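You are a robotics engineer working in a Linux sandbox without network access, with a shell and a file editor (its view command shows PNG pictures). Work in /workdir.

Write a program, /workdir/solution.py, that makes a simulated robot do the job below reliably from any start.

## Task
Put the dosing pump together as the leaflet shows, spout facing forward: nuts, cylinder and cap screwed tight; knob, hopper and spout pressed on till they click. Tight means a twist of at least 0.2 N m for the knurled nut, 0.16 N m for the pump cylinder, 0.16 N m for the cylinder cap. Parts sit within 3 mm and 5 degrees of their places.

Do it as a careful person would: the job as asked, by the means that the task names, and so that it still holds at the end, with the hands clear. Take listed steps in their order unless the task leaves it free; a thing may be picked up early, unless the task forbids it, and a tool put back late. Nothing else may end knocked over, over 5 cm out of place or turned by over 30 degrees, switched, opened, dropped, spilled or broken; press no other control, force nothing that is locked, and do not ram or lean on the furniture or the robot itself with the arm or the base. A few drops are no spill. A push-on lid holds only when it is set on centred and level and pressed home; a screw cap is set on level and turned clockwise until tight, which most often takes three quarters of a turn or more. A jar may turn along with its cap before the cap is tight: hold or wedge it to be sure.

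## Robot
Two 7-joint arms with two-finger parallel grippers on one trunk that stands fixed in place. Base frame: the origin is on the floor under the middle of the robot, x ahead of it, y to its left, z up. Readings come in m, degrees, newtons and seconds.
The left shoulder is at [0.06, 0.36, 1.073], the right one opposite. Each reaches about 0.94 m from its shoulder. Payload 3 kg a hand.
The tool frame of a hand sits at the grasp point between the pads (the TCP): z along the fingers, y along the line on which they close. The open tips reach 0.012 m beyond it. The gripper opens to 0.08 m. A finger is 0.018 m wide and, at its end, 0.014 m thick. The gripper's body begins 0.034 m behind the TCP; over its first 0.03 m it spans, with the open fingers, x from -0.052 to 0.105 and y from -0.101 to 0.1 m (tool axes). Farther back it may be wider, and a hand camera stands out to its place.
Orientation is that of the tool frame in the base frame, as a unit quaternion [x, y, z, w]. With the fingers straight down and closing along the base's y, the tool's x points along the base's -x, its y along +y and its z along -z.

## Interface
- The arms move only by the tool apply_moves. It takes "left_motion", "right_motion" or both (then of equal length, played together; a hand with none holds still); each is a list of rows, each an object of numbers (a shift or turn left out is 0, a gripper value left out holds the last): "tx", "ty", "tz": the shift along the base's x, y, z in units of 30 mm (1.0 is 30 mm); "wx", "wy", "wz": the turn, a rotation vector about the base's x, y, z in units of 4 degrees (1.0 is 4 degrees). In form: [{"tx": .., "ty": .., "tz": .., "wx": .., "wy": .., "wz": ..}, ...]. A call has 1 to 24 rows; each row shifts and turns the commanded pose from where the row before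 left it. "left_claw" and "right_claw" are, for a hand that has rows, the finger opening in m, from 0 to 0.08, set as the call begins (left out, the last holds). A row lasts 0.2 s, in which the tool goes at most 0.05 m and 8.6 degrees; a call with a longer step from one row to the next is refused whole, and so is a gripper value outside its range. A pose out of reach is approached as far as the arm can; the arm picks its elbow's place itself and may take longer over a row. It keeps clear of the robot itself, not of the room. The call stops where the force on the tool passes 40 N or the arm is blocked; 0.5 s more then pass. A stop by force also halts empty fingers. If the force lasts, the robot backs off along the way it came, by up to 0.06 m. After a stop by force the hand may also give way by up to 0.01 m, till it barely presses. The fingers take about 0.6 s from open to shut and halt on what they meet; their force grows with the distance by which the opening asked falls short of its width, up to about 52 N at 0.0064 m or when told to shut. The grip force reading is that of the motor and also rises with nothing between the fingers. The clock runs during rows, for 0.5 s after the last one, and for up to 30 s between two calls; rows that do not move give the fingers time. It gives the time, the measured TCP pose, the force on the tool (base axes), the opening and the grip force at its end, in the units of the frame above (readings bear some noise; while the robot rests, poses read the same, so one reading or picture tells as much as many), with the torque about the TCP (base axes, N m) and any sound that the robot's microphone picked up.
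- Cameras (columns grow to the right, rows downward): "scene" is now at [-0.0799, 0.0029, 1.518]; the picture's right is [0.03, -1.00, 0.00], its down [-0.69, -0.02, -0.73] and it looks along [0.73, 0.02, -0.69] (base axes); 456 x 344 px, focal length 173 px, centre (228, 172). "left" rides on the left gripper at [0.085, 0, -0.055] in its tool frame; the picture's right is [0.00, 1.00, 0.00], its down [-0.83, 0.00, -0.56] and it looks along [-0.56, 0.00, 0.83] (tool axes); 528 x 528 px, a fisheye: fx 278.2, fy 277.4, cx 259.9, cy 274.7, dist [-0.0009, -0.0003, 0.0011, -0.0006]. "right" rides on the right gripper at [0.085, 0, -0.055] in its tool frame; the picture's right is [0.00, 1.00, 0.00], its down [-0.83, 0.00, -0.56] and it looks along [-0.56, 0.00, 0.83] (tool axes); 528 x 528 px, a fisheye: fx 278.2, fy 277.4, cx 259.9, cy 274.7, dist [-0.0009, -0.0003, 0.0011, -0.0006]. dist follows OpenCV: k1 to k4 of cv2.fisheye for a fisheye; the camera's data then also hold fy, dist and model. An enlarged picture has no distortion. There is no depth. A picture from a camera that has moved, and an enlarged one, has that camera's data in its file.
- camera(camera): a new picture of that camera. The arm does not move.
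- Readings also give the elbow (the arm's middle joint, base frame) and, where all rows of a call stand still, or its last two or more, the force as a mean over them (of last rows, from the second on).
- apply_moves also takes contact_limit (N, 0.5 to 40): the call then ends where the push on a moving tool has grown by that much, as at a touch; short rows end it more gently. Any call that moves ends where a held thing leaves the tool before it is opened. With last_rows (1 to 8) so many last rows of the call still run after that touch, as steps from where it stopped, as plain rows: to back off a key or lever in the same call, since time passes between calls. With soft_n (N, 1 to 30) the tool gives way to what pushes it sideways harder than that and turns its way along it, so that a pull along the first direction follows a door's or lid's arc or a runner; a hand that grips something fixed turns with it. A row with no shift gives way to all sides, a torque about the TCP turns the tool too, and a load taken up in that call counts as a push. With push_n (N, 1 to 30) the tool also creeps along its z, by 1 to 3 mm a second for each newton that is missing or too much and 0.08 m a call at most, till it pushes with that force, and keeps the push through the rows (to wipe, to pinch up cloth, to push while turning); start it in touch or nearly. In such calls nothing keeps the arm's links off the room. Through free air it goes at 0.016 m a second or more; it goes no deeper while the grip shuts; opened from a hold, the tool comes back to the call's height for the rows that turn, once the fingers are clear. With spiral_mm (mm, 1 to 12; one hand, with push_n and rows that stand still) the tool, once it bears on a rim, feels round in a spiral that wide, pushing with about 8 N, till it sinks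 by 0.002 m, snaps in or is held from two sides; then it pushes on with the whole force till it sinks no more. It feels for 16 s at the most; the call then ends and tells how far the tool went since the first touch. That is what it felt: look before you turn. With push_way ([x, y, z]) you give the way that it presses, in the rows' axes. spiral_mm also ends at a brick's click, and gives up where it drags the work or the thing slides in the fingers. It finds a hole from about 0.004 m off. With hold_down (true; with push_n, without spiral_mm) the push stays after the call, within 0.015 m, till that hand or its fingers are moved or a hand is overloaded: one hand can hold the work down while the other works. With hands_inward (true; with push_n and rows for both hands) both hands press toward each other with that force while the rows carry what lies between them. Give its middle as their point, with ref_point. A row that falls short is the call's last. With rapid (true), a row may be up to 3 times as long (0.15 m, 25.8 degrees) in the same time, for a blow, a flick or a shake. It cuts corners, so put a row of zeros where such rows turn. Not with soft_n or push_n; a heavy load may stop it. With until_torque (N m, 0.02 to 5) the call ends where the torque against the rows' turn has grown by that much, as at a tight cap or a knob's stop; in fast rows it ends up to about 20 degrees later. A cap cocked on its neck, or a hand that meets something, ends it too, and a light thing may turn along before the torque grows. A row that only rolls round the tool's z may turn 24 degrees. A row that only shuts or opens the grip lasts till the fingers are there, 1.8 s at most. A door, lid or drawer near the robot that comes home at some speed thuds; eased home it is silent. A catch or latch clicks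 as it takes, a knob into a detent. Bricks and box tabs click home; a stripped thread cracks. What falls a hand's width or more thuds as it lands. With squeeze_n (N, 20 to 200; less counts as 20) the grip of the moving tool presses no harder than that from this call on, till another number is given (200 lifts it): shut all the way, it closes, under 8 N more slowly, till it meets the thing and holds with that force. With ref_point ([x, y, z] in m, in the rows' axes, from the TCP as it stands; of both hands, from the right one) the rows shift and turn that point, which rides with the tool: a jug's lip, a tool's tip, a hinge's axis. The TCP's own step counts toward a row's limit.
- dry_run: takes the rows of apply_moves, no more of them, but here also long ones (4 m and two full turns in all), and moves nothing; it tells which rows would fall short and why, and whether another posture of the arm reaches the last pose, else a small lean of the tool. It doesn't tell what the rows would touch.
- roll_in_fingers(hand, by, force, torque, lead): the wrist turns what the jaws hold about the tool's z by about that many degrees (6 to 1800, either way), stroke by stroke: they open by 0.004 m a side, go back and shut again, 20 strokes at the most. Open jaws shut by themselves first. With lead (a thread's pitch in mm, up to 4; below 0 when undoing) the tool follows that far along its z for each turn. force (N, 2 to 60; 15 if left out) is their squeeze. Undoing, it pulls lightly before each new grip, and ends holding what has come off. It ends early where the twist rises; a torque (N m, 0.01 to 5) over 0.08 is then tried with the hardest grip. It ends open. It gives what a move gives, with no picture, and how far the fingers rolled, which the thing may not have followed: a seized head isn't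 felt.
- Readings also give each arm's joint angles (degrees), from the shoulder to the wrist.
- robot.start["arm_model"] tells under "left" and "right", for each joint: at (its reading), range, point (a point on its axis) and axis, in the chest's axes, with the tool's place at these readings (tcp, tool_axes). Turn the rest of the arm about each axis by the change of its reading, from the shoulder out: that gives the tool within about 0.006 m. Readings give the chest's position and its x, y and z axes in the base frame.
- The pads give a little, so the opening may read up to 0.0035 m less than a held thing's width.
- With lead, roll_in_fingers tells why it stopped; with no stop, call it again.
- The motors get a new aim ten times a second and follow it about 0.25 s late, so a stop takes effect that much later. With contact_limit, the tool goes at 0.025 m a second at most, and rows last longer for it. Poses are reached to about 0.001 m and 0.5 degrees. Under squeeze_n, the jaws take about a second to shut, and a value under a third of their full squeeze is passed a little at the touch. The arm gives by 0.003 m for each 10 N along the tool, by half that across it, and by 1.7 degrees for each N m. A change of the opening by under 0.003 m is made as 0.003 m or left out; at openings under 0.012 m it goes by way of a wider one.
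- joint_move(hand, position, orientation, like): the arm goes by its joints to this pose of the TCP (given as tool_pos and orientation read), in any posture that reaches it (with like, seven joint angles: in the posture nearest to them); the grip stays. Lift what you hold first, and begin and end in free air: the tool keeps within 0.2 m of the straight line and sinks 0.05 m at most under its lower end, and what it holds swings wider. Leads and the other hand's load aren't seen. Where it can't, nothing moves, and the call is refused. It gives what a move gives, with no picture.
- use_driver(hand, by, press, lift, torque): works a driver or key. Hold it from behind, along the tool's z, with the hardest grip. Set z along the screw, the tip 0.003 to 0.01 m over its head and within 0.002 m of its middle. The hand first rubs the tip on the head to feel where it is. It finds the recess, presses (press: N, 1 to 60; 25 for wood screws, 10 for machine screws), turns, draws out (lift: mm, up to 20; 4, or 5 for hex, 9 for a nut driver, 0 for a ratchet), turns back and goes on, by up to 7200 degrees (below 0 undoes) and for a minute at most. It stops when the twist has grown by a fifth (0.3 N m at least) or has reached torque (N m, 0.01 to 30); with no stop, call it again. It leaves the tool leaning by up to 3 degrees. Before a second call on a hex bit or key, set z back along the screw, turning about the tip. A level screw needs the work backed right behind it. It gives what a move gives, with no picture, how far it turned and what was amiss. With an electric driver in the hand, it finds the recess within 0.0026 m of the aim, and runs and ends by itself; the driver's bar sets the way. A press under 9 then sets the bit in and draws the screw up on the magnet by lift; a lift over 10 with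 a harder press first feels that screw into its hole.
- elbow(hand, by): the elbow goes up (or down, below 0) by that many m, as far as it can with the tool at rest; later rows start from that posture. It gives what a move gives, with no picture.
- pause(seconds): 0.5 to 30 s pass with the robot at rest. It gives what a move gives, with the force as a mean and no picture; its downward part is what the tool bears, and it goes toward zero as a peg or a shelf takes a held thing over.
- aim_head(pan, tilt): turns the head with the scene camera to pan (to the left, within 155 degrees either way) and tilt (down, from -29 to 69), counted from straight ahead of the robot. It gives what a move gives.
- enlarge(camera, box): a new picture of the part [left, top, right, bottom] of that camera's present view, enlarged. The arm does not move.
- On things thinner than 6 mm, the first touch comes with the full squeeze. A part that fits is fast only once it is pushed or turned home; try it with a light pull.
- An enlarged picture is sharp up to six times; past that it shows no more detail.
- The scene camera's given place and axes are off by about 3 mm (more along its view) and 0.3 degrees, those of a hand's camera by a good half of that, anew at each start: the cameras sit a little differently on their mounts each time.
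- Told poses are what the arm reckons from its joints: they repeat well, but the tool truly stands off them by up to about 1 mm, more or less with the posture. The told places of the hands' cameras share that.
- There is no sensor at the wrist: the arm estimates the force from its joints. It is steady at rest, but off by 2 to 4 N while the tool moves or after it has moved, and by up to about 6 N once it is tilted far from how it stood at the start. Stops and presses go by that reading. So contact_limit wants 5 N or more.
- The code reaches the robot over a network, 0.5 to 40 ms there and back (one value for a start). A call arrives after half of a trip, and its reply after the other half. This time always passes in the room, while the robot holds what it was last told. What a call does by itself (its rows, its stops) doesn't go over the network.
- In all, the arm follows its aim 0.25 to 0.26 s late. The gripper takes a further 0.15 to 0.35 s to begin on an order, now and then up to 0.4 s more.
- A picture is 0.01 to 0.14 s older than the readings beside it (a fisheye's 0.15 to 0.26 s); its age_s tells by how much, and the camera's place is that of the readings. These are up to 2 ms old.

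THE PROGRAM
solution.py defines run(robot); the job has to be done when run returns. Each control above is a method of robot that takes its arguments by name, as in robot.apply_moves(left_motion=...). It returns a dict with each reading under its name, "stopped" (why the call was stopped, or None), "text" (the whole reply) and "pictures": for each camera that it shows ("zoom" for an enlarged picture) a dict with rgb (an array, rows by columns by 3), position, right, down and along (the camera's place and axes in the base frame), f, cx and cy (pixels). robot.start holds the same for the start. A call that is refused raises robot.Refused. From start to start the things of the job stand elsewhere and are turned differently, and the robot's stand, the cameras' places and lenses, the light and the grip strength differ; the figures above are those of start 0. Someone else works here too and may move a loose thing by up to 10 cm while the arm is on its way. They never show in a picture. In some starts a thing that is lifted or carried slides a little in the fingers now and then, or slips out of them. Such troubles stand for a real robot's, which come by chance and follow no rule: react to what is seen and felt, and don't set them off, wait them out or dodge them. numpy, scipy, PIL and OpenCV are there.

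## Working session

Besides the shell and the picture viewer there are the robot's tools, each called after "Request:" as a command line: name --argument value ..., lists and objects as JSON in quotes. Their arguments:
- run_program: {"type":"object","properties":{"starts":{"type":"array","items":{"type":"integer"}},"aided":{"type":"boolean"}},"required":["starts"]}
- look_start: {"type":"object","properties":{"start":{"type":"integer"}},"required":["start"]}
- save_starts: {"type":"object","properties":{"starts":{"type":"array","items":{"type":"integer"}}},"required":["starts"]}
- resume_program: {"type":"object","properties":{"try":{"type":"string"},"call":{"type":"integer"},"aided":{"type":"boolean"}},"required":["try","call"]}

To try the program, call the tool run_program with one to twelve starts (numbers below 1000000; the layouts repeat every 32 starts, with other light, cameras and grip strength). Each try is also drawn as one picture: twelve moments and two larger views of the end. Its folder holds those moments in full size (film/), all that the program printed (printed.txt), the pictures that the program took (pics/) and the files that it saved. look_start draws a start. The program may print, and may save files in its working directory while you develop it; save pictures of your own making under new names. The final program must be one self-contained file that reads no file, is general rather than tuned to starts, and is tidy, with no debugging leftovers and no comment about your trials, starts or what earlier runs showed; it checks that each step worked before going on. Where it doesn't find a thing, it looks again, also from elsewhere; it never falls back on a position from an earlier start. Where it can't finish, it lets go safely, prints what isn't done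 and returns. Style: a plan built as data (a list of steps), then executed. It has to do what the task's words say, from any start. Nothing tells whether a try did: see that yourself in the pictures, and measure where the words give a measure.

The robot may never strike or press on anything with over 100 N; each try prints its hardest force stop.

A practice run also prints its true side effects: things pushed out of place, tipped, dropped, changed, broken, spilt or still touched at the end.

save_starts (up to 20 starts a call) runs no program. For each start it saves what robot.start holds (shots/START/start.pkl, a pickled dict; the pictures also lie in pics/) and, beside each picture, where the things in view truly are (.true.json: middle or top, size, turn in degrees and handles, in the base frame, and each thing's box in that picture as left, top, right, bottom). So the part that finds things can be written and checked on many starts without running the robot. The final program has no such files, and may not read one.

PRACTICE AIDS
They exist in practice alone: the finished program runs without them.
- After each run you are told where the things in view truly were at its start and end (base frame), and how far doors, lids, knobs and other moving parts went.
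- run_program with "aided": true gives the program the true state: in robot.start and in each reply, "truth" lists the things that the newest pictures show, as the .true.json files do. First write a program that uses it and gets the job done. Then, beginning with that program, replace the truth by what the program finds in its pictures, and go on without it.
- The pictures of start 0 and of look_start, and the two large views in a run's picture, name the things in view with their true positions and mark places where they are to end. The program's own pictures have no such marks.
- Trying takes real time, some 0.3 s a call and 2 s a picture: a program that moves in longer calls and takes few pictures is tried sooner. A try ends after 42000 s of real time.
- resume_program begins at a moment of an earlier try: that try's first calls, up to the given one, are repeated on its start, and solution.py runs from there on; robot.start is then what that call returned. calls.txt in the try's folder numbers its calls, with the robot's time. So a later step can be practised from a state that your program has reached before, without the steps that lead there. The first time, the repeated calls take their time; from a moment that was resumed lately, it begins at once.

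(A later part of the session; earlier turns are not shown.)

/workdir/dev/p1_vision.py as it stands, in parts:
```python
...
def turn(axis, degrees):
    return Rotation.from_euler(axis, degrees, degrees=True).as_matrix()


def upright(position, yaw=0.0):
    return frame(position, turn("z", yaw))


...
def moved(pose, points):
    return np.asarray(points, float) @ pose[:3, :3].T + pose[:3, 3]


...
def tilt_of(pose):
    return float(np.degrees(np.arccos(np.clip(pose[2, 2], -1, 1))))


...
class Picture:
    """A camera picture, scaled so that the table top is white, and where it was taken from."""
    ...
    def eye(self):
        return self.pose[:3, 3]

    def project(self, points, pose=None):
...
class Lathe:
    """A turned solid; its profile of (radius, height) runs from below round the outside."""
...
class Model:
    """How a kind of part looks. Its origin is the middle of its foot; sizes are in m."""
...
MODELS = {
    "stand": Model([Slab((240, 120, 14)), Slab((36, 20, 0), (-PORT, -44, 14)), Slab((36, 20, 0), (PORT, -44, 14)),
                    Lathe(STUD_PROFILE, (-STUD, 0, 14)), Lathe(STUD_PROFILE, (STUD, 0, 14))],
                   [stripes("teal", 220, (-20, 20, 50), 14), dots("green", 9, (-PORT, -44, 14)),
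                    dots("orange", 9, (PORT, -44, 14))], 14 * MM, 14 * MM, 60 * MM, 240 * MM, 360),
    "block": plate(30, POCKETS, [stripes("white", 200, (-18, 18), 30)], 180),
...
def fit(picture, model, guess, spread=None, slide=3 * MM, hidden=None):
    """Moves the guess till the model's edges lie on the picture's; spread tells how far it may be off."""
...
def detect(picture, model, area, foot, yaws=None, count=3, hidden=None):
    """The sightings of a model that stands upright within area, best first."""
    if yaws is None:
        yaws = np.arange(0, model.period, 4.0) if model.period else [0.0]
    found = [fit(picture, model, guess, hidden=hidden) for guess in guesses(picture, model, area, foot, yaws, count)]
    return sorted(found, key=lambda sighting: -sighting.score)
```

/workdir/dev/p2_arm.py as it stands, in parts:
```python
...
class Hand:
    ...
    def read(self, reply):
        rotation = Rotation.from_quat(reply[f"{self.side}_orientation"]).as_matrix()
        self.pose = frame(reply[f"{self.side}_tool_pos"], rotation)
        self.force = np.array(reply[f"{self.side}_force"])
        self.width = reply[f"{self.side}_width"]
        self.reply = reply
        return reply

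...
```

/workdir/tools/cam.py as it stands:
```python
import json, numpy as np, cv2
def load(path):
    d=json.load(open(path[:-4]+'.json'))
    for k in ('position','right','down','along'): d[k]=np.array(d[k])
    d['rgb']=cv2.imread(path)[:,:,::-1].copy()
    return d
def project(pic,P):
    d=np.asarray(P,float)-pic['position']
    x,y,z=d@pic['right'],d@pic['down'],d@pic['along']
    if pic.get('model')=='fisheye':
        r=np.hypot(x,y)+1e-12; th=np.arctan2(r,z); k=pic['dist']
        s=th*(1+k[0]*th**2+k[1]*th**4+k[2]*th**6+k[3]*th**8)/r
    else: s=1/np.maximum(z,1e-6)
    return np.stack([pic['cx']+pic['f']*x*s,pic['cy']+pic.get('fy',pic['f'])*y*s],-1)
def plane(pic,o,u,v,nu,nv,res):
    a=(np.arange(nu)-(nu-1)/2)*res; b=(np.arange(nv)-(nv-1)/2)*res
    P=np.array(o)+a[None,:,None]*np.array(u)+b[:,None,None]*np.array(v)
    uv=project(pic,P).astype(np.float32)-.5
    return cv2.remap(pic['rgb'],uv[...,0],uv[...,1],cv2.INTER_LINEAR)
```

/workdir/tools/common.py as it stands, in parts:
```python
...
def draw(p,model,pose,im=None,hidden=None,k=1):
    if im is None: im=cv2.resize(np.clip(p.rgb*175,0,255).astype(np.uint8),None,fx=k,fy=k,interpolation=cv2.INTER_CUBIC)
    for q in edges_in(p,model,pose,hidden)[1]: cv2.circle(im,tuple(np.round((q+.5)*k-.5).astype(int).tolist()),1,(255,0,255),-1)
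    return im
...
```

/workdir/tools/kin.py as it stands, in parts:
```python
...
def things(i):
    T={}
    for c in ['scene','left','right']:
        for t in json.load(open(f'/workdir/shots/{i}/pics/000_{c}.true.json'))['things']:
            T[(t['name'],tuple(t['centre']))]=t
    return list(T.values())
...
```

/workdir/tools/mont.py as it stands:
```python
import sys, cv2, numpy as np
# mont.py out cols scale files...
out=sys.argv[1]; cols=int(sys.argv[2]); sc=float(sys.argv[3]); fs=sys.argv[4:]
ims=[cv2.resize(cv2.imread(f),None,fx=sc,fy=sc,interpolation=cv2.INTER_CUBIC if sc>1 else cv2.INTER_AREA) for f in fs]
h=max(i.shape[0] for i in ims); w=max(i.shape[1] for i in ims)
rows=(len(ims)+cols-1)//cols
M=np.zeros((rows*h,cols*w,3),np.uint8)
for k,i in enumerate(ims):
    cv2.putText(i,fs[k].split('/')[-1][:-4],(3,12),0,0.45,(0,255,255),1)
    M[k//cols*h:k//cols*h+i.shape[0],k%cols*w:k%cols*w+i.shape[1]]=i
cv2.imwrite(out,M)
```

```bash
cd /workdir && cat dev/x12.py dev/x11.py dev/x10.py dev/x8.py dev/x9.py; cat tools/common.py tools/kin.py; ls data/r026; cat runs/026_start0/printed.txt | cut -c1-260
```

```text
def snd(h): return [l for l in h.reply['text'].split('\n') if 'sound' in l or 'click' in l or 'crack' in l]
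def run(robot):
    S,L,R=hands(robot,'s9'); c=S['cover']
    R.move(frame([.6168,.0598,.93],pointing(110)),frame([.6168,.0598,.93],pointing(200)),claw=.05)
    align(R,frame([.6168,.0598,.8875],pointing(200)))
    for i in range(5):
        spin(R,264,right_claw=0,squeeze_n=20,until_torque=.45); print(tru(robot,'cap'),snd(R))
        if R.reply['stopped'] or i==4: break
        spin(R,-264,right_claw=.049)
    for i in range(4):
        spin(R,-1 if R.reply['right_joint angles'][6]>110 else 6,step=3); print(tru(robot,'cap'),snd(R))
    R.move(claw=.055,still=1); R.move(raised(R.aim,.08)); y=yaw_of(R.aim@frame(rotation=DOWN))
    if y<-100: R.move(frame(R.aim[:3,3],pointing(130)))
    R.move(frame(R.aim[:3,3],pointing(45)),frame([.785,-.27,.96],pointing(0)),frame([.785,-.27,.86],pointing(0)),still=1,claw=.045)
    m=MODELS['knob']; p=find(R,'knob',(.785,-.27))
    grip=pick(R,p,.764,0,.045,200)
    goal=upright([.616,.0596,.912])
    R.move(raised(R.aim,.19),raised(goal,.02)@inverse(grip),still=1)
    grip=inhand(R,m,grip,'held'); k=R.pose@grip
    rod=Model([Lathe([(0,0),(5,0),(5,20),(4,20),(4,29),(3,30),(0,30)])],[],0,.03,.005)
    tip=measure(R,rod,upright([.616,.0597,.882]),'rod',hidden=lambda p:m.shapes[0].contains(moved(inverse(k),p)))
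    align(R,upright([*tip[:2,3],.915])@inverse(grip))
    R.move(raised(R.aim,-.018),contact_limit=6,stride=.003); say(R,'enter'); print((R.pose@grip)[:3,3],tru(robot,'knob'))
    for i in range(6):
        R.move(raised(R.aim,-.0025),stride=.002); print(' press',(R.pose@grip)[2,3].round(4),R.force,snd(R),R.reply['stopped'])
        if snd(R) or R.force[2]>32: break
    print(tru(robot,'knob'))
    R.move(claw=.045,still=1); R.move(raised(R.aim,.05))
    R.move(frame([.80,-.336,.98],pointing(0)),frame([.82,-.336,.93],pointing(0)),claw=.075,still=1)
    m=MODELS['hopper']; p=find(R,'hopper',(.861,-.336))
    grip=pick(R,p,.835,0,.075,200)
    goal=upright((c@frame([-.055,0,.020]))[:3,3],90)
    R.move(raised(R.aim,.11),raised(goal,.06)@inverse(grip),raised(goal,.02)@inverse(grip),still=1)
    grip=inhand(R,m,grip,'held'); k=R.pose@grip
    c=measure(R,MODELS['cover'],c,'cov',hidden=lambda p:m.shapes[0].contains(moved(inverse(k),p))); cam_c(R)
    goal=upright((c@frame([-.055,0,.020]))[:3,3],90)
    align(R,raised(goal,.003)@inverse(grip))
    R.move(raised(R.aim,-.018),contact_limit=6,stride=.003); say(R,'enter'); print((R.pose@grip)[:3,3],tru(robot,'hopper'))
    for i in range(6):
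        R.move(raised(R.aim,-.0025),stride=.002); print(' press',(R.pose@grip)[2,3].round(4),R.force,snd(R),R.reply['stopped'])
        if snd(R) or R.force[2]>32: break
    print(tru(robot,'hopper'))
    R.move(claw=.075,still=1); R.move(raised(R.aim,.07))
    sp=upright([.7966,-.3456,.745])
    for yaw in (98,8):
        R.move(frame([.795,-.355,.95],pointing(yaw)),frame([.795,-.355,.85],pointing(yaw)),claw=.05,still=1)
        keep(R.closeup(box_of(MODELS['spout'],sp,.045)),[],'spout'); cam_c(R)
    S['cover']=c
    save(S,L,R,'s10')
def run(robot):
    S,L,R=hands(robot,'s8'); R.aim=R.pose.copy(); c=S['cover']; m=MODELS['cap']
    grip=inverse(R.pose)@upright([.6177,.0598,.9291])
    R.move(frame([.004,0,.012])@R.aim,still=1)
    grip=inhand(R,m,grip,'held')
    cap=R.pose@grip
    hid=lambda p:m.shapes[0].contains(moved(inverse(cap),p))
    rod=Model([Lathe([(0,0),(5,0),(5,28),(4,28),(4,37),(3,38),(0,38)])],[],0,.038,.005)
    tip=measure(R,rod,upright([.6165,.0597,.874]),'rod',hidden=hid)
    goal=upright([*tip[:2,3],.873])
    align(R,raised(goal,.043)@inverse(grip))
    R.move(raised(R.aim,-.056),contact_limit=6,stride=.005); say(R,'enter'); print((R.pose@grip)[:3,3],tru(robot,'cap'))
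    if (R.pose@grip)[2,3]>.88:
        R.move(still=3,push_n=6,spiral_mm=3); R.aim=R.pose.copy(); say(R,'spiral'); print((R.pose@grip)[:3,3],tru(robot,'cap'))
    spin(R,72,until_torque=.15); print(tru(robot,'cap'))
    for i in range(5):
        spin(R,-288,right_claw=.049); spin(R,288,right_claw=0,squeeze_n=20,until_torque=.15); print(tru(robot,'cap'))
        if R.reply['stopped']: break
    spin(R,-1,right_claw=.049); spin(R,-40 if R.reply['right_joint angles'][6]>-150 else 1); spin(R,1,right_claw=0,squeeze_n=200)
    for i in range(9):
        spin(R,6,step=3); print(tru(robot,'cap'),tru(robot,'pump cyl'))
        if abs(R.reply['right_wrist_torque'][2])>.9: break
    R.move(claw=.055,still=1); R.move(raised(R.aim,.07)); R.move(frame(R.aim[:3,3],pointing(90)),frame(R.aim[:3,3],pointing(0)),still=1)
    keep(R.closeup(box_of(MODELS['piston'],upright([.617,.06,.812]),.03)),[],'capdone')
    save(S,L,R,'s9')
def cam_c(h):
    d=h.last_picture
    print(' c',((inverse(h.pose)@frame(d['position']))[:3,3]*1e3-[85,0,-55]).round(1),'yaw %.0f'%yaw_of(h.pose@frame(rotation=DOWN)),h.pose[:3,3])
def spin(h,deg,step=24,**k):
    n=int(np.ceil(abs(deg)/step)); t0=h.reply['t']
    rows=[{}]+[{'wz':-deg/n/4}]*n
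    r=h.read(h.robot.apply_moves(**{h.side+'_motion':rows},**k))
    h.aim=h.pose.copy() if r['stopped'] else frame(h.aim[:3,3],turn('z',-deg)@h.aim[:3,:3])
    print('spin',deg,'dt %.1f'%(r['t']-t0),h.pose[:3,3],'q7',r[h.side+'_joint angles'][6],'F',h.force,'T',r[h.side+'_wrist_torque'],'w',h.width,(r['stopped'] or '')[:90])
def run(robot):
    S,L,R=hands(robot,'s7'); c=S['cover']
    R.move(raised(R.aim,.03),frame([.62,.0,.96],pointing(0)),claw=.08,still=1)
    old=R.camera.copy(); s=R.calibrate(); print('cal',s.support,(R.camera-old)[:3,3]*1e3); cam_c(R)
    c=measure(R,MODELS['cover'],c,'cov',spread=np.array([.003,.003,.003,.3,.3,1])); cam_c(R)
    cyl=measure(R,MODELS['cylinder'],upright((c@frame([0,0,.010]))[:3,3]),'cyl',spread=np.array([.001,.001,.003,.1,.1,.001]))
    m=MODELS['piston']; near=(.851,-.261)
    R.move(frame([near[0]-.03,near[1],.93],pointing(0)),still=1,claw=.035)
    p=find(R,'piston',near); cam_c(R)
    grip=pick(R,p,.835,0,.035)
    goal=upright([*cyl[:2,3],.873])
    R.move(raised(R.aim,.15),raised(goal,.015)@inverse(grip),still=1)
    grip=inhand(R,m,grip,'held'); cam_c(R)
    cyl=measure(R,MODELS['cylinder'],cyl,'cyl'); goal=upright([*cyl[:2,3],.873])
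    align(R,raised(goal,.003)@inverse(grip))
    R.move(raised(R.aim,-.074),contact_limit=10,stride=.005); say(R,'enter'); print((R.pose@grip)[:3,3],tru(robot,'piston'))
    R.move(claw=.03,still=1); R.move(raised(R.aim,.06),still=1); print(tru(robot,'piston'))
    m=MODELS['cap']; near=(.775,-.194)
    R.move(frame([near[0],near[1],.96],pointing(0)),frame([near[0],near[1],.86],pointing(0)),still=1,claw=.06)
    p=find(R,'cap',near)
    grip=pick(R,p,.765,0,.06)
    goal=upright([*cyl[:2,3],.873])
    R.move(raised(R.aim,.17),raised(goal,.055)@inverse(grip),still=1)
    grip=inhand(R,m,grip,'held')
    cyl=measure(R,MODELS['cylinder'],cyl,'cyl'); goal=upright([*cyl[:2,3],.873])
    align(R,raised(goal,.045)@inverse(grip))
    R.move(raised(R.aim,-.062),contact_limit=8,stride=.005); say(R,'enter'); print((R.pose@grip)[:3,3],tru(robot,'cap'))
    spin(R,120); print(tru(robot,'cap'))
    keep(R.view(),[],'capon')
    save(S,L,R,'s8')
def nuts(robot): return [(t['centre'],t['yaw'],t['tilt']) for t in robot.camera(camera='right')['truth'] if 'nut' in t['name']]
def run(robot):
    S,L,R=hands(robot,'s5'); m=MODELS['nut']; c=S['cover']
    for near,u in (((.665,-.363),-.093),((.73,-.354),.093)):
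        R.move(raised(R.aim,.05),frame([*near,.86],pointing(0)),still=2,claw=.05)
        p=find(R,'nut',near)
        grip=pick(R,p,.763,0,.05)
        goal=upright((c@frame([u,0,.032]))[:3,3])
        R.move(raised(R.aim,.12),raised(goal,.02)@inverse(grip),still=2)
        grip=inhand(R,m,grip,'held')
        c=measure(R,MODELS['cover'],c,'cov')
        goal=upright((c@frame([u,0,.032]))[:3,3])
        align(R,raised(goal,.003)@inverse(grip))
        R.move(raised(R.aim,-.018),contact_limit=8,stride=.003); say(R,'enter'); print((R.pose@grip)[:3,3])
        keep(R.closeup(box_of(m,R.pose@grip)),[],'on'); print(nuts(robot))
        if u<0:
            for i in range(4):
                R.move(frame(R.aim[:3,3],turn('z',-25)@R.aim[:3,:3]),push_n=5); R.aim=R.pose.copy(); say(R,'turn'); print(nuts(robot))
        else:
            r=R.read(robot.apply_moves(right_motion=[{}]*3,push_n=8,spiral_mm=3)); R.aim=R.pose.copy(); say(R,'spiral'); print(nuts(robot))
        roll(R,by=1800,force=15,torque=.3,lead=1.25); print(nuts(robot))
        R.move(raised(R.aim,.05),still=2)
        keep(R.closeup(box_of(m,goal)),[],'done')
    save(S,L,R,'s6')
def run(robot):
    S,L,R=hands(robot,'s6'); c=S['cover']
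    for p in ([0.6129,0.1524,0.8277],[0.6211,-0.0341,0.8322-.003]):
        R.move(frame([*R.aim[:2,3],.88],pointing(0)),frame([p[0],p[1],.88],pointing(0)),claw=.04); align(R,frame(p,pointing(0)))
        for i in range(4):
            roll(R,by=1800,force=15,torque=.3,lead=1.25); print(tru(robot,'nut'))
            if R.reply['stopped']: break
    m=MODELS['cylinder']; near=(.841,-.186)
    R.move(raised(R.aim,.08),frame([near[0]-.03,near[1],.93],pointing(0)),still=2,claw=.055)
    p=find(R,'cylinder',near)
    grip=pick(R,p,.815,0,.055)
    goal=upright((c@frame([0,0,.020]))[:3,3])
    R.move(raised(R.aim,.11),raised(goal,.025)@inverse(grip),still=2)
    grip=inhand(R,m,grip,'held')
    c=measure(R,MODELS['cover'],c,'cov')
    goal=upright((c@frame([0,0,.020]))[:3,3])
    align(R,raised(goal,.003)@inverse(grip))
    R.move(raised(R.aim,-.018),contact_limit=8,stride=.003); say(R,'enter'); print((R.pose@grip)[:3,3],tru(robot,'cylinder'))
    keep(R.closeup(box_of(m,R.pose@grip)),[],'on')
    for i in range(4):
        roll(R,by=1800,force=15,torque=.25,lead=1.5); print(tru(robot,'cylinder'))
        if R.reply['stopped']: break
    R.move(raised(R.aim,.05),still=2)
    save(S,L,R,'s7')
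import sys,glob,time,os; sys.path.insert(0,'/workdir/tools'); sys.path.insert(0,'/workdir/dev')
from cam import load
from kin import things,pickle
from p1_vision import *
np.set_printoptions(precision=2,suppress=True,linewidth=200)
def white(d):
    p=Picture(d,white=(1,1,1)); im,ok=p.plan(np.arange(.58,.9,.004),p.eye[1]+np.arange(-.3,.3,.004),TABLE)
    im=im[ok]; L=im.sum(1); return np.median(im[L>np.median(L)],0)
def true_pose(t):
    c=np.array(t['centre']); n=t['name'].split()[1]
    if n=='spout': c=c+turn('z',t['yaw'])@[0.0046,0.0144,0]
    return upright([c[0],c[1],t['foot_top_z'][0] if n!='spout' else .745],t['yaw'] if MODELS[n].length else 0)
def draw(p,model,pose,im=None,hidden=None,k=1):
    if im is None: im=cv2.resize(np.clip(p.rgb*175,0,255).astype(np.uint8),None,fx=k,fy=k,interpolation=cv2.INTER_CUBIC)
    for q in edges_in(p,model,pose,hidden)[1]: cv2.circle(im,tuple(np.round((q+.5)*k-.5).astype(int).tolist()),1,(255,0,255),-1)
    return im
exec(open('/workdir/dev/p2_arm.py').read())
import pickle, json, numpy as np
from scipy.spatial.transform import Rotation as Rot
def things(i):
    T={}
    for c in ['scene','left','right']:
        for t in json.load(open(f'/workdir/shots/{i}/pics/000_{c}.true.json'))['things']:
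            T[(t['name'],tuple(t['centre']))]=t
    return list(T.values())
if __name__=='__main__':
  for i in range(32):
    T=things(i)
    L=np.array([.06,.36]);R=np.array([.06,-.36])
    st=[t for t in T if t['name']=='pump stand'][0]
    c=np.array(st['centre'][:2]); u=np.array([np.cos(np.radians(st['yaw'])),np.sin(np.radians(st['yaw']))])
    d=lambda p,S:np.linalg.norm(np.array(p[:2])-S)
    s=f"{i:2d} standL {d(c,L):.2f} ({d(c+.09*u,L):.2f},{d(c-.09*u,L):.2f}) R {d(c,R):.2f} ({d(c+.09*u,R):.2f},{d(c-.09*u,R):.2f}) |"
    for n,S in [('valve block',L),('pump cylinder',R),('pump piston',R),('pump hopper',R),('cylinder cap',R),('piston knob',R),('pump spout',R)]:
        t=[t for t in T if t['name']==n][0]
        s+=f" {n.split()[1]} {d(t['centre'],S):.2f}"
    cap=[t for t in T if t['name']=='cylinder cap'][0]; a=np.radians(cap['yaw']+90)
    M=np.array([[np.cos(a),np.sin(a)],[-np.sin(a),np.cos(a)]])
    print(s, ''.join(t['name'].split()[1][:2]+str(np.round(M@(np.array(t['centre'][:2])-cap['centre'][:2])/[.066,.076]).astype(int).tolist()).replace(' ','') for t in T[4:]), T[-1]['yaw']-cap['yaw'])
v01_knob.pkl
v01_knob.png
v02_held.pkl
v02_held.png
v03_rod.pkl
v03_rod.png
v04_hopper.pkl
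v04_hopper.png
v05_held.pkl
v05_held.png
v06_cov.pkl
v06_cov.png
v07_spout.pkl
v07_spout.png
v08_spout.pkl
v08_spout.png
 aligned [-0.5 -0.6 -0.2] [-0.1 -0.  -0.1]
spin 264 dt 3.6 [0.6172 0.0596 0.8861] q7 96.7 F [ 1.6  5.8 -1.5] T [-0.04, -0.34, -0.08] w 0.0414 
[([0.617, 0.06, 0.874], -119.0, 0)] []
spin -264 dt 3.8 [0.617  0.0588 0.8881] q7 -146.4 F [-0.9  1.6 -0.2] T [-0.24, -0.34, -0.1] w 0.0494 
spin 264 dt 3.8 [0.6166 0.0606 0.8859] q7 97.1 F [1.7 8.  0.3] T [-0.06, -0.21, -0.22] w 0.0397 
[([0.617, 0.06, 0.872], -28.0, 0)] []
spin -264 dt 3.8 [0.6168 0.0596 0.8878] q7 -146.1 F [ 0.9  1.5 -0.2] T [-0.29, -0.09, -0.22] w 0.0497 
spin 264 dt 3.0 [0.6171 0.0594 0.8873] q7 -79.7 F [-0.3  2.2  0.2] T [0.0, -0.25, -0.26] w 0.0399 stopped in row 5 (right hand): the torque grew by the amount asked; the commanded pose is 
[([0.617, 0.06, 0.872], -84.0, 0)] []
spin 6 dt 1.2 [0.6168 0.0599 0.8873] q7 -74.9 F [ 0.2  1.8 -1.2] T [0.1, -0.2, 0.37] w 0.0404 
[([0.617, 0.06, 0.872], -84.0, 0)] []
spin 6 dt 1.7 [0.6171 0.0594 0.8873] q7 -69.1 F [-0.9  1.6 -1.3] T [-0.01, -0.38, 0.25] w 0.0409 
[([0.617, 0.06, 0.872], -84.0, 0)] []
spin 6 dt 1.2 [0.6167 0.0601 0.8873] q7 -63.3 F [-0.5  0.8 -1.1] T [-0.1, -0.35, 0.23] w 0.0409 
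[([0.617, 0.06, 0.872], -84.0, 0)] []
spin 6 dt 1.1 [0.6168 0.0598 0.8872] q7 -57.6 F [-0.5  1.8 -0.1] T [-0.05, -0.46, -0.19] w 0.0405 
[([0.617, 0.06, 0.872], -84.0, 0)] []
knob at [ 0.7858 -0.2695  0.7448] yaw -0.00 tilt 0.00 sup 0.92 col 0.64
down p [ 0.7864 -0.2687  0.764 ] e [0.6, 0.8, 0.0] F [-1.0, 2.6, 0.4] w 0.0445
shut p [ 0.7859 -0.2686  0.7644] e [0.1, 0.9, 0.4] F [-0.1, 1.8, 2.5] w 0.0247
held at [0.6179 0.0611 0.9306] yaw 0.11 tilt 0.36 sup 0.95 col 0.93
   grip change [-1.7  0.7  0.9] [0.  0.4 0. ]
rod at [0.615  0.0602 0.8821] yaw -0.00 tilt 0.00 sup 0.47 col 0.00
 aligned [-0.2  0.2 -0.1] [-0.  -0.1 -0. ]
enter p [0.6133 0.0612 0.9312] e [0.0, 0.0, 0.0] F [-0.5, 1.8, -0.1] w 0.0247 stopped in row 5 (right hand): the force on the tool changed by as much as was asked
[0.615  0.061  0.9107] [([0.613, 0.061, 0.923], -82.0, 1)]
 press 0.9107 [-0.9  1.1  3.8] [] None
 press 0.9107 [-1.   0.9  7.6] [] None
 press 0.9108 [ 0.1  1.3 10. ] [] None
 press 0.9109 [ 0.2  1.6 15. ] [] None
 press 0.9109 [-1.8 -1.  20.2] [] None
 press 0.9109 [-1.7 -1.4 23. ] [] None
[([0.614, 0.062, 0.923], -82.0, 1)]
hopper at [ 0.8614 -0.3359  0.745 ] yaw 0.00 tilt 0.00 sup 0.87 col 0.98
down p [ 0.8621 -0.3368  0.8367] e [0.7, -0.9, 1.7] F [1.1, 1.8, 0.4] w 0.0747
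shut p [ 0.8617 -0.3371  0.8362] e [0.3, -1.2, 1.2] F [0.7, 1.5, -0.3] w 0.0546
held at [0.6207 0.0044 0.8274] yaw 89.89 tilt 0.71 sup 0.71 col 0.99
   grip change [-0.3 -0.6  0. ] [-0.4  0.4  0. ]
cov at [0.6173 0.0595 0.7872] yaw 92.76 tilt 0.10 sup 0.33 col 0.25
 c [-0.8  0.  -0.2] yaw 90 [0.6216 0.0044 0.9187]
 aligned [ 0.2 -0.   0.6] [-0.3  0.2 -0.1]
enter p [0.62   0.0039 0.8894] e [0.0, 0.0, 0.0] F [-0.8, 2.6, 0.5] w 0.0546 stopped in row 7 (right hand): the force on the tool changed by as much as was asked
[0.6198 0.004  0.7981] [([0.619, 0.004, 0.844], 8.0, 1)]
 press 0.798 [-1.3  2.3  4. ] [] None
 press 0.7975 [-3.   2.6  9.3] [] None
 press 0.7974 [-4.1  2.1 12.9] [] None
 press 0.7973 [-5.1  1.2 16.7] [] None
 press 0.7976 [-6.1  0.3 21.6] [] None
 press 0.7972 [-6.2  1.  24.7] [] None
[([0.62, 0.005, 0.844], 8.0, 1)]
 c [-1.3 -0.1  0.1] yaw 98 [ 0.7954 -0.3547  0.8507]
 c [-0.1  1.2  0.2] yaw 8 [ 0.7955 -0.3551  0.8506]
```

```bash
cd /workdir && ls data/leaflet data/survey data/survey/0 2>/dev/null | head -60; nproc; free -g; cat shots/0/pics/*scene.true.json | head -150
```

```text
data/leaflet:
019_zoom.json
019_zoom.png
020_zoom.json
020_zoom.png
021_zoom.json
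021_zoom.png
022_zoom.json
022_zoom.png
023_zoom.json
023_zoom.png

data/survey:
1
13
2
21
23
28
30
4
5
8
9
2
               total        used        free      shared  buff/cache   available
Mem:               3           0           3           0           0           3
Swap:              0           0           0
{"time_s": 0.0, "things": [{"name": "pump stand", "centre": [0.694, 0.069, 0.78], "size": [0.24, 0.12, 0.079], "yaw": 60.0, "tilt": 0, "foot_top_z": [0.74, 0.819], "box": [202, 162, 243, 190]}, {"name": "valve block", "centre": [0.712, 0.459, 0.76], "size": [0.216, 0.048, 0.03], "yaw": 16.0, "tilt": 0, "foot_top_z": [0.745, 0.775], "box": [157, 159, 167, 185]}, {"name": "pump gasket", "centre": [0.734, 0.382, 0.758], "size": [0.216, 0.048, 0.003], "yaw": 16.0, "tilt": 0, "foot_top_z": [0.757, 0.76], "box": [171, 159, 180, 182]}, {"name": "valve cover", "centre": [0.757, 0.304, 0.755], "size": [0.216, 0.048, 0.02], "yaw": 16.0, "tilt": 0, "foot_top_z": [0.745, 0.765], "box": [183, 160, 193, 181]}, {"name": "valve seat", "centre": [0.71, -0.204, 0.757], "size": [0.024, 0.024, 0.024], "yaw": -82.0, "tilt": 0, "foot_top_z": [0.745, 0.769]}, {"name": "valve ball", "centre": [0.645, -0.212, 0.753], "size": [0.016, 0.016, 0.016], "yaw": -82.0, "tilt": 0, "foot_top_z": [0.745, 0.761]}, {"name": "valve seat", "centre": [0.72, -0.279, 0.757], "size": [0.024, 0.024, 0.024], "yaw": -82.0, "tilt": 0, "foot_top_z": [0.745, 0.769]}, {"name": "valve ball", "centre": [0.655, -0.288, 0.753], "size": [0.016, 0.016, 0.016], "yaw": -82.0, "tilt": 0, "foot_top_z": [0.745, 0.761]}, {"name": "pump piston", "centre": [0.851, -0.261, 0.795], "size": [0.025, 0.025, 0.1], "yaw": -82.0, "tilt": 0, "foot_top_z": [0.745, 0.845]}, {"name": "knurled nut", "centre": [0.665, -0.363, 0.754], "size":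 [0.028, 0.026, 0.018], "yaw": -82.0, "tilt": 0, "foot_top_z": [0.745, 0.763]}, {"name": "knurled nut", "centre": [0.73, -0.354, 0.754], "size": [0.028, 0.026, 0.018], "yaw": -82.0, "tilt": 0, "foot_top_z": [0.745, 0.763]}, {"name": "pump cylinder", "centre": [0.841, -0.186, 0.783], "size": [0.034, 0.034, 0.076], "yaw": -82.0, "tilt": 0, "foot_top_z": [0.745, 0.821], "box": [258, 152, 264, 163]}, {"name": "cylinder cap", "centre": [0.775, -0.195, 0.753], "size": [0.042, 0.04, 0.016], "yaw": -82.0, "tilt": 0, "foot_top_z": [0.745, 0.761], "box": [259, 165, 266, 171]}, {"name": "piston knob", "centre": [0.785, -0.27, 0.756], "size": [0.026, 0.026, 0.022], "yaw": -82.0, "tilt": 0, "foot_top_z": [0.745, 0.767]}, {"name": "pump hopper", "centre": [0.861, -0.337, 0.791], "size": [0.056, 0.056, 0.092], "yaw": -82.0, "tilt": 0, "foot_top_z": [0.745, 0.837]}, {"name": "pump spout", "centre": [0.793, -0.361, 0.767], "size": [0.02, 0.061, 0.044], "yaw": 8.0, "tilt": 1, "foot_top_z": [0.744, 0.789]}]}
```

```bash
cd /workdir && python tools/mont.py /tmp/m.png 4 0.7 data/r026/*.png && python tools/mont.py /tmp/l.png 3 0.8 data/leaflet/*.png
```

```text
(no output)
```

View /tmp/m.png

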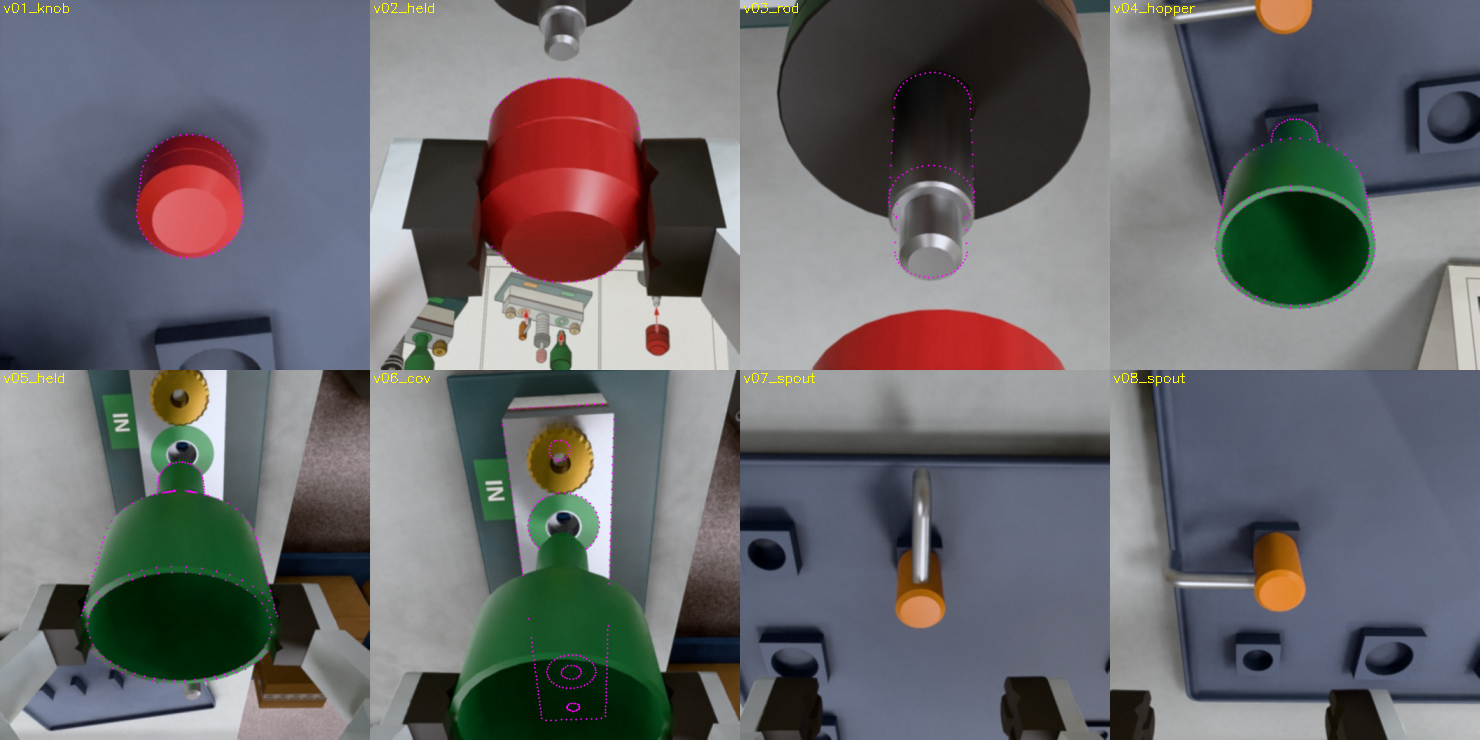

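View /tmp/l.png

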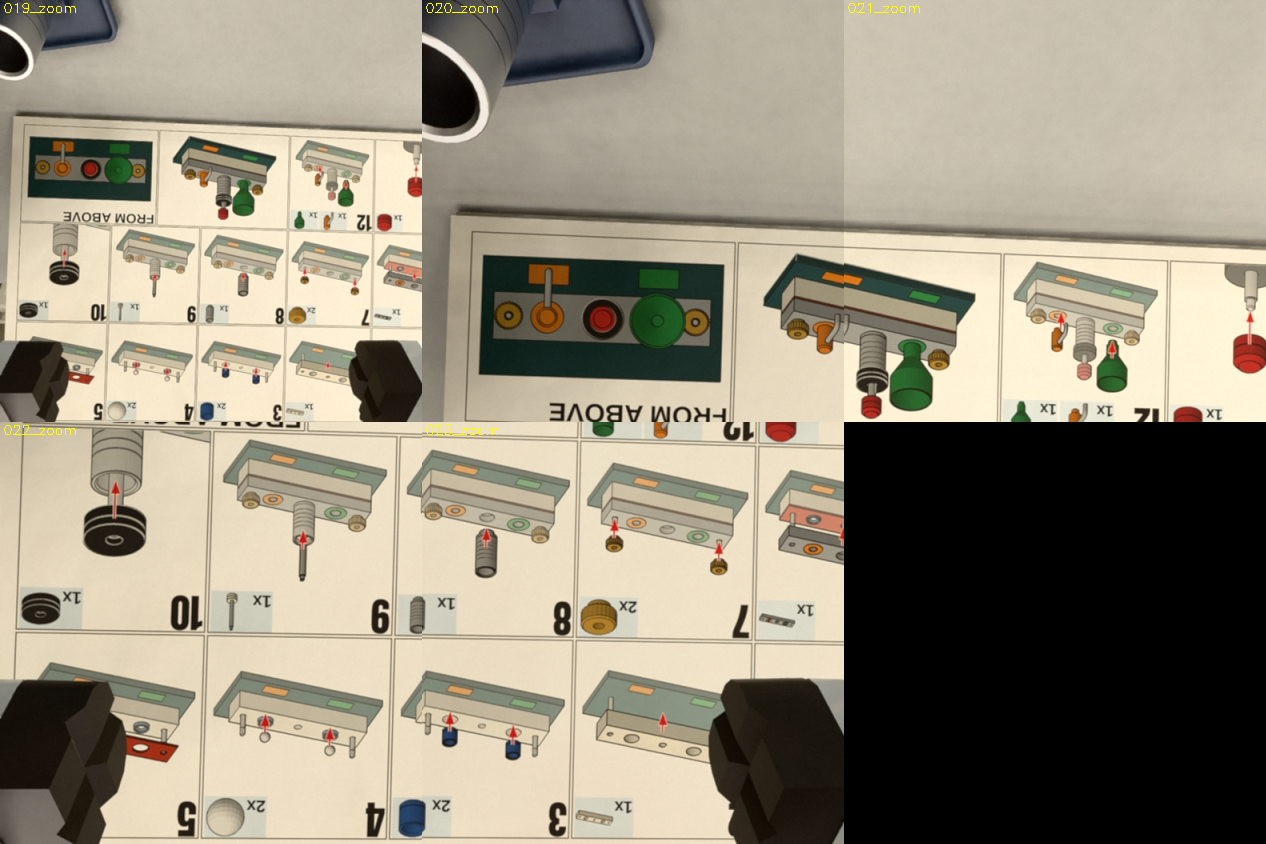

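```bash
cd /workdir && ls data/r016 data/r021 data/r022 data/r024 data/survey/1 runs/026_start0 && tail -30 runs/026_start0/calls.txt | cut -c1-200 && python - <<'E'
import pickle,numpy as np,sys
sys.path.insert(0,'tools')
from kin import things
for i in range(32):
    s=pickle.load(open(f'shots/{i}/start.pkl','rb'))
    T=things(i); st=[t for t in T if t['name']=='pump stand'][0]
    if i==0: print(list(s.keys())); print(s['text'])
    print(i,s['chest position'],s['chest axes'][0],st['centre'],st['yaw'],st['foot_top_z'],s['left_tool_pos'],s['right_tool_pos'])
E
```

```text
data/r016:
037_scene.json
037_scene.png
040_zoom.json
040_zoom.png
048_zoom.json
048_zoom.png
057_zoom.json
057_zoom.png
059_right.json
059_right.png
063_zoom.json
063_zoom.png
066_zoom.json
066_zoom.png
068_zoom.json
068_zoom.png
071_zoom.json
071_zoom.png
073_zoom.json
073_zoom.png
076_zoom.json
076_zoom.png
078_zoom.json
078_zoom.png
084_zoom.json
084_zoom.png
085_zoom.json
085_zoom.png
091_zoom.json
091_zoom.png
094_zoom.json
094_zoom.png
100_zoom.json
100_zoom.png
101_zoom.json
101_zoom.png
109_zoom.json
109_zoom.png
111_zoom.json
111_zoom.png
117_zoom.json
117_zoom.png
123_zoom.json
123_zoom.png
125_zoom.json
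125_zoom.png
131_zoom.json
131_zoom.png
137_zoom.json
137_zoom.png

data/r021:
219_zoom.json
219_zoom.png
225_zoom.json
225_zoom.png
226_zoom.json
226_zoom.png
231_zoom.json
231_zoom.png
245_zoom.json
245_zoom.png
247_zoom.json
247_zoom.png
252_zoom.json
252_zoom.png
253_zoom.json
253_zoom.png
259_zoom.json
259_zoom.png
267_zoom.json
267_zoom.png

data/r022:
268_zoom.json
268_zoom.png
289_zoom.json
289_zoom.png
294_zoom.json
294_zoom.png
295_zoom.json
295_zoom.png
300_zoom.json
300_zoom.png

data/r024:
v01_cov.pkl
v01_cov.png
v02_cyl.pkl
v02_cyl.png
v03_piston.pkl
v03_piston.png
v04_held.pkl
v04_held.png
v05_cyl.pkl
v05_cyl.png
v06_cap.pkl
v06_cap.png
v07_held.pkl
v07_held.png
v08_cyl.pkl
v08_cyl.png
v09_capon.pkl
v09_capon.png

data/survey/1:
002_left.json
002_left.png
003_right.json
003_right.png
004_zoom.json
004_zoom.png

runs/026_start0:
calls.txt
film
film.png
pics
printed.txt
solution.py
v01_knob.pkl
v01_knob.png
v02_held.pkl
v02_held.png
v03_rod.pkl
v03_rod.png
v04_hopper.pkl
v04_hopper.png
v05_held.pkl
v05_held.png
v06_cov.pkl
v06_cov.png
v07_spout.pkl
v07_spout.png
v08_spout.pkl
v08_spout.png
372 905.7 s apply_moves
373 906.6 s apply_moves
374 906.6 s camera
375 908.3 s apply_moves
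376 909.4 s apply_moves
377 913.2 s apply_moves
378 913.3 s enlarge
379 914.6 s apply_moves
380 916.4 s apply_moves
381 918.4 s apply_moves
382 922.8 s apply_moves
383 922.9 s enlarge
384 922.9 s enlarge
385 924.1 s apply_moves
386 925.1 s apply_moves
387 927.0 s apply_moves
388 927.0 s camera
389 928.0 s apply_moves
390 928.9 s apply_moves
391 929.8 s apply_moves
392 930.7 s apply_moves
393 931.7 s apply_moves
394 932.6 s apply_moves
395 932.6 s camera
396 934.8 s apply_moves
397 935.9 s apply_moves
398 939.6 s apply_moves
399 939.6 s enlarge
400 943.4 s apply_moves
401 943.4 s enlarge
['stopped', 'text', 't', 'left_tool_pos', 'left_orientation', 'left_force', 'left_wrist_torque', 'left_width', 'left_finger_force', 'left_joint angles', 'left_elbow', 'right_tool_pos', 'right_orientation', 'right_force', 'right_wrist_torque', 'right_width', 'right_finger_force', 'right_joint angles', 'right_elbow', 'chest position', 'chest axes', 'head pan, tilt', 'pictures', 'arm_model']
t: 0.0
left_tool_pos: [0.5054, 0.1424, 1.0087]
left_orientation: [0.0, 1.0, 0.0, 0.0]
left_force: [0.0, 0.0, 0.0]
left_wrist_torque: [0.0, 0.0, 0.0]
left_width: 0.08
left_finger_force: 0.0
left_joint angles: [20.8, -4.5, 5.2, 133.7, 0.5, 50.8, 25.6]
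left_elbow: [0.1111, 0.333, 1.3938]
right_tool_pos: [0.4984, -0.2554, 1.0134]
right_orientation: [0.0, 1.0, 0.0, 0.001]
right_force: [0.0, 0.0, 0.0]
right_wrist_torque: [0.0, 0.0, 0.0]
right_width: 0.08
right_finger_force: 0.2
right_joint angles: [6.6, -12.4, 6.7, 141.6, 1.9, 50.7, 12.0]
right_elbow: [0.071, -0.3491, 1.3989]
chest position: [-0.0002, 0.0, 1.0731]
chest axes: [[1.0, -0.0004, 0.0], [0.0004, 1.0, 0.0], [0.0, 0.0, 1.0]]
head pan, tilt: [1.9, 43.3]
0 [-0.0002, 0.0, 1.0731] [1.0, -0.0004, 0.0] [0.694, 0.069, 0.78] 60.0 [0.74, 0.819] [0.5054, 0.1424, 1.0087] [0.4984, -0.2554, 1.0134]
1 [-0.0001, -0.0001, 1.073] [1.0, -0.0004, 0.0] [0.776, 0.034, 0.78] 71.0 [0.74, 0.819] [0.4787, 0.0759, 1.0267] [0.4762, -0.3172, 1.009]
2 [-0.0001, 0.0001, 1.073] [1.0, -0.0004, 0.0] [0.73, 0.05, 0.78] -163.0 [0.74, 0.819] [0.623, 0.1613, 1.0953] [0.5018, -0.2557, 1.034]
3 [0.0, -0.0, 1.0731] [1.0, -0.0004, 0.0] [0.728, 0.111, 0.78] 15.0 [0.74, 0.819] [0.5995, 0.1945, 1.0477] [0.5067, -0.1998, 1.0153]
4 [0.0001, 0.0, 1.0732] [1.0, -0.0004, 0.0] [0.819, 0.115, 0.78] 100.0 [0.74, 0.819] [0.632, 0.2488, 1.0708] [0.62, -0.2383, 1.0639]
5 [-0.0, -0.0001, 1.0729] [1.0, 0.0, 0.0] [0.81, 0.02, 0.78] 95.0 [0.74, 0.819] [0.5223, 0.1503, 1.0363] [0.5141, -0.3515, 1.0303]
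6 [0.0001, 0.0, 1.073] [1.0, -0.0004, 0.0] [0.781, 0.16, 0.78] 173.0 [0.74, 0.819] [0.6118, 0.2434, 1.0308] [0.5035, -0.3004, 1.0733]
7 [-0.0001, -0.0, 1.0731] [1.0, -0.0004, 0.0] [0.723, 0.093, 0.78] -15.0 [0.74, 0.819] [0.4941, 0.1665, 1.0778] [0.5696, -0.2787, 1.0824]
8 [-0.0001, -0.0, 1.0729] [1.0, -0.0004, 0.0] [0.795, 0.14, 0.78] 74.0 [0.74, 0.819] [0.5011, 0.2386, 1.0692] [0.5244, -0.2649, 1.0916]
9 [0.0, 0.0001, 1.073] [1.0, -0.0004, 0.0] [0.768, 0.025, 0.78] -6.0 [0.74, 0.819] [0.4792, 0.0732, 1.0104] [0.5015, -0.2922, 1.0756]
10 [-0.0, -0.0001, 1.0729] [1.0, 0.0, 0.0] [0.801, 0.004, 0.78] 78.0 [0.74, 0.819] [0.4066, 0.0566, 1.051] [0.4785, -0.3081, 1.0284]
11 [-0.0, 0.0, 1.073] [1.0, 0.0, 0.0] [0.697, 0.142, 0.78] -12.0 [0.74, 0.819] [0.661, 0.1658, 1.044] [0.51, -0.1997, 1.0473]
12 [-0.0002, 0.0003, 1.0729] [1.0, -0.0004, 0.0] [0.749, 0.144, 0.78] 62.0 [0.74, 0.819] [0.5341, 0.2418, 1.0083] [0.521, -0.278, 1.0327]
13 [0.0, -0.0, 1.073] [1.0, -0.0004, 0.0] [0.717, 0.01, 0.78] -22.0 [0.74, 0.819] [0.4071, 0.0483, 1.082] [0.4659, -0.329, 1.0721]
14 [0.0001, 0.0001, 1.0729] [1.0, -0.0004, 0.0] [0.765, 0.162, 0.78] -173.0 [0.74, 0.819] [0.5898, 0.2646, 1.0087] [0.5816, -0.3312, 1.033]
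15 [-0.0001, -0.0002, 1.0729] [1.0, -0.0004, 0.0] [0.724, 0.072, 0.78] 154.0 [0.74, 0.819] [0.5417, 0.1329, 1.0738] [0.5798, -0.3543, 1.0509]
16 [0.0, -0.0001, 1.0729] [1.0, -0.0004, 0.0] [0.795, 0.03, 0.78] 24.0 [0.74, 0.819] [0.5225, 0.1736, 0.9969] [0.5422, -0.374, 1.0001]
17 [-0.0002, -0.0, 1.0732] [1.0, -0.0004, 0.0] [0.681, 0.011, 0.78] -27.0 [0.74, 0.819] [0.4814, 0.0614, 1.006] [0.5882, -0.3601, 1.0244]
18 [0.0001, -0.0, 1.0732] [1.0, -0.0004, 0.0] [0.746, 0.103, 0.78] 14.0 [0.74, 0.819] [0.662, 0.1755, 1.0512] [0.3423, -0.6706, 1.0091]
19 [0.0001, -0.0, 1.0729] [1.0, -0.0004, 0.0] [0.732, 0.087, 0.78] 140.0 [0.74, 0.819] [0.5404, 0.225, 1.1015] [0.5721, -0.2447, 1.064]
20 [0.0001, -0.0001, 1.073] [1.0, 0.0, 0.0] [0.771, 0.122, 0.78] 27.0 [0.74, 0.819] [0.5122, 0.1291, 1.0392] [0.6109, -0.2825, 1.0441]
21 [0.0001, 0.0001, 1.0728] [1.0, 0.0, 0.0] [0.736, 0.161, 0.78] 142.0 [0.74, 0.819] [0.5182, 0.2504, 1.0107] [0.5643, -0.2958, 1.0111]
22 [-0.0001, 0.0001, 1.0732] [1.0, -0.0004, 0.0] [0.768, -0.028, 0.78] 158.0 [0.74, 0.819] [0.6419, 0.1811, 1.0903] [0.5466, -0.4009, 1.0412]
23 [0.0001, 0.0001, 1.073] [1.0, 0.0, 0.0] [0.768, 0.151, 0.78] -100.0 [0.74, 0.819] [0.6245, 0.1969, 1.0157] [0.5718, -0.318, 1.0409]
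24 [0.0001, 0.0, 1.0731] [1.0, 0.0, 0.0] [0.722, 0.102, 0.78] -42.0 [0.74, 0.819] [0.6616, 0.219, 1.0051] [0.5259, -0.241, 1.0245]
25 [0.0, -0.0001, 1.0731] [1.0, 0.0, 0.0] [0.76, 0.123, 0.78] -148.0 [0.74, 0.819] [0.5163, 0.1826, 1.0159] [0.453, -0.2617, 0.9994]
26 [0.0, 0.0, 1.0729] [1.0, -0.0004, 0.0] [0.764, 0.063, 0.78] 119.0 [0.74, 0.819] [0.5257, 0.1562, 1.0226] [0.5343, -0.2571, 1.0098]
27 [0.0001, -0.0002, 1.0728] [1.0, -0.0004, 0.0] [0.728, 0.08, 0.78] -145.0 [0.74, 0.819] [0.5195, 0.1164, 1.062] [0.5821, -0.3744, 1.019]
28 [-0.0001, 0.0, 1.0729] [1.0, -0.0004, 0.0] [0.826, 0.131, 0.78] -51.0 [0.74, 0.819] [0.5634, 0.2912, 1.1058] [0.6158, -0.2592, 1.026]
29 [-0.0001, 0.0, 1.0729] [1.0, -0.0004, 0.0] [0.71, -0.008, 0.78] -43.0 [0.74, 0.819] [0.4808, 0.067, 1.0353] [0.4164, -0.3272, 1.0492]
30 [0.0, 0.0002, 1.0731] [1.0, -0.0004, 0.0] [0.805, 0.15, 0.78] 18.0 [0.74, 0.819] [0.5105, 0.2268, 1.0167] [0.511, -0.2105, 1.0464]
31 [-0.0001, 0.0, 1.0731] [1.0, -0.0004, 0.0] [0.739, 0.093, 0.78] -151.0 [0.74, 0.819] [0.626, 0.2868, 1.0647] [0.5232, -0.2691, 1.0688]
```

```bash
cd /workdir && cat >> tools/common.py <<'E'
def pk(f):
    d=pickle.load(open(f,'rb')); p=Picture.__new__(Picture)
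    p.pose,p.focal,p.centre,p.dist,p.rgb=d['pose'],d['focal'],d['centre'],d['dist'],d['rgb'].astype(np.float32)
    return p,d
def ray(p,px):
    v=np.r_[(np.array(px)-p.centre)/p.focal,1]; return p.pose[:3,:3]@v
def onplane(p,px,z):
    r=ray(p,px); return p.eye+r*(z-p.eye[2])/r[2]
def crop(im,p,pts,k,pad=15):
    q=p.project(np.array(pts))*k; a=np.maximum(q.min(0)-pad*k,0).astype(int); b=(q.max(0)+pad*k).astype(int); return im[a[1]:b[1],a[0]:b[0]]
def sheet(ims,f,h=600):
    ims=[cv2.resize(i,None,fx=h/i.shape[0],fy=h/i.shape[0],interpolation=cv2.INTER_CUBIC) for i in ims]
    cv2.imwrite(f,np.hstack(ims)[:,:,::-1])
E
cat > /tmp/a.py <<'E'
exec(open('/workdir/tools/common.py').read())
np.set_printoptions(precision=4)
a,_=pk('data/r026/v07_spout.pkl'); b,_=pk('data/r026/v08_spout.pkl')
print(a.rgb.shape)
m=MODELS['spout']
ims=[]
for p in (a,b):
    s=detect(p,m,((.77,.82),(-.37,-.32)),.745)[0]; print(s.pose[:3,3],s.support,s.colour)
    s2=fit(p,m,s.pose,spread=[.003,.003,.003,2,2,.001]); print(s2.pose[:3,3],tilt_of(s2.pose),s2.support)
    R=turn('x',90)
    sp=Model([Lathe([(0,10),(10,10),(10,42.5),(8.5,44),(0,44)]),Lathe([(0,8),(3.5,8),(3.5,45),(0,45)],(0,0,35),R),Lathe([(0,0),(3.5,0),(3.5,12),(0,12)],(0,-47.5,21))],[],0,0,0)
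    im=draw(p,sp,upright(s.pose[:3,3],8),k=3)
    ims.append(crop(im,p,moved(upright(s.pose[:3,3],8),[(x,y,z) for x in(-.012,.012) for y in(-.055,.012) for z in (0.01,.045)]),3))
sheet(ims,'/tmp/m.png')
E
python /tmp/a.py
```

```text
(528, 528, 3)
[ 0.7905 -0.3421  0.7449] 0.6971732978592214 0.9999473690986633
[ 0.79   -0.3388  0.7424] 1.5713671385747718 0.8812013520112882
[ 0.7902 -0.3402  0.7449] 0.6684459670057117 0.9558382034301758
[ 0.7912 -0.3394  0.7438] 1.7649927180836416 0.9196803479014855
```

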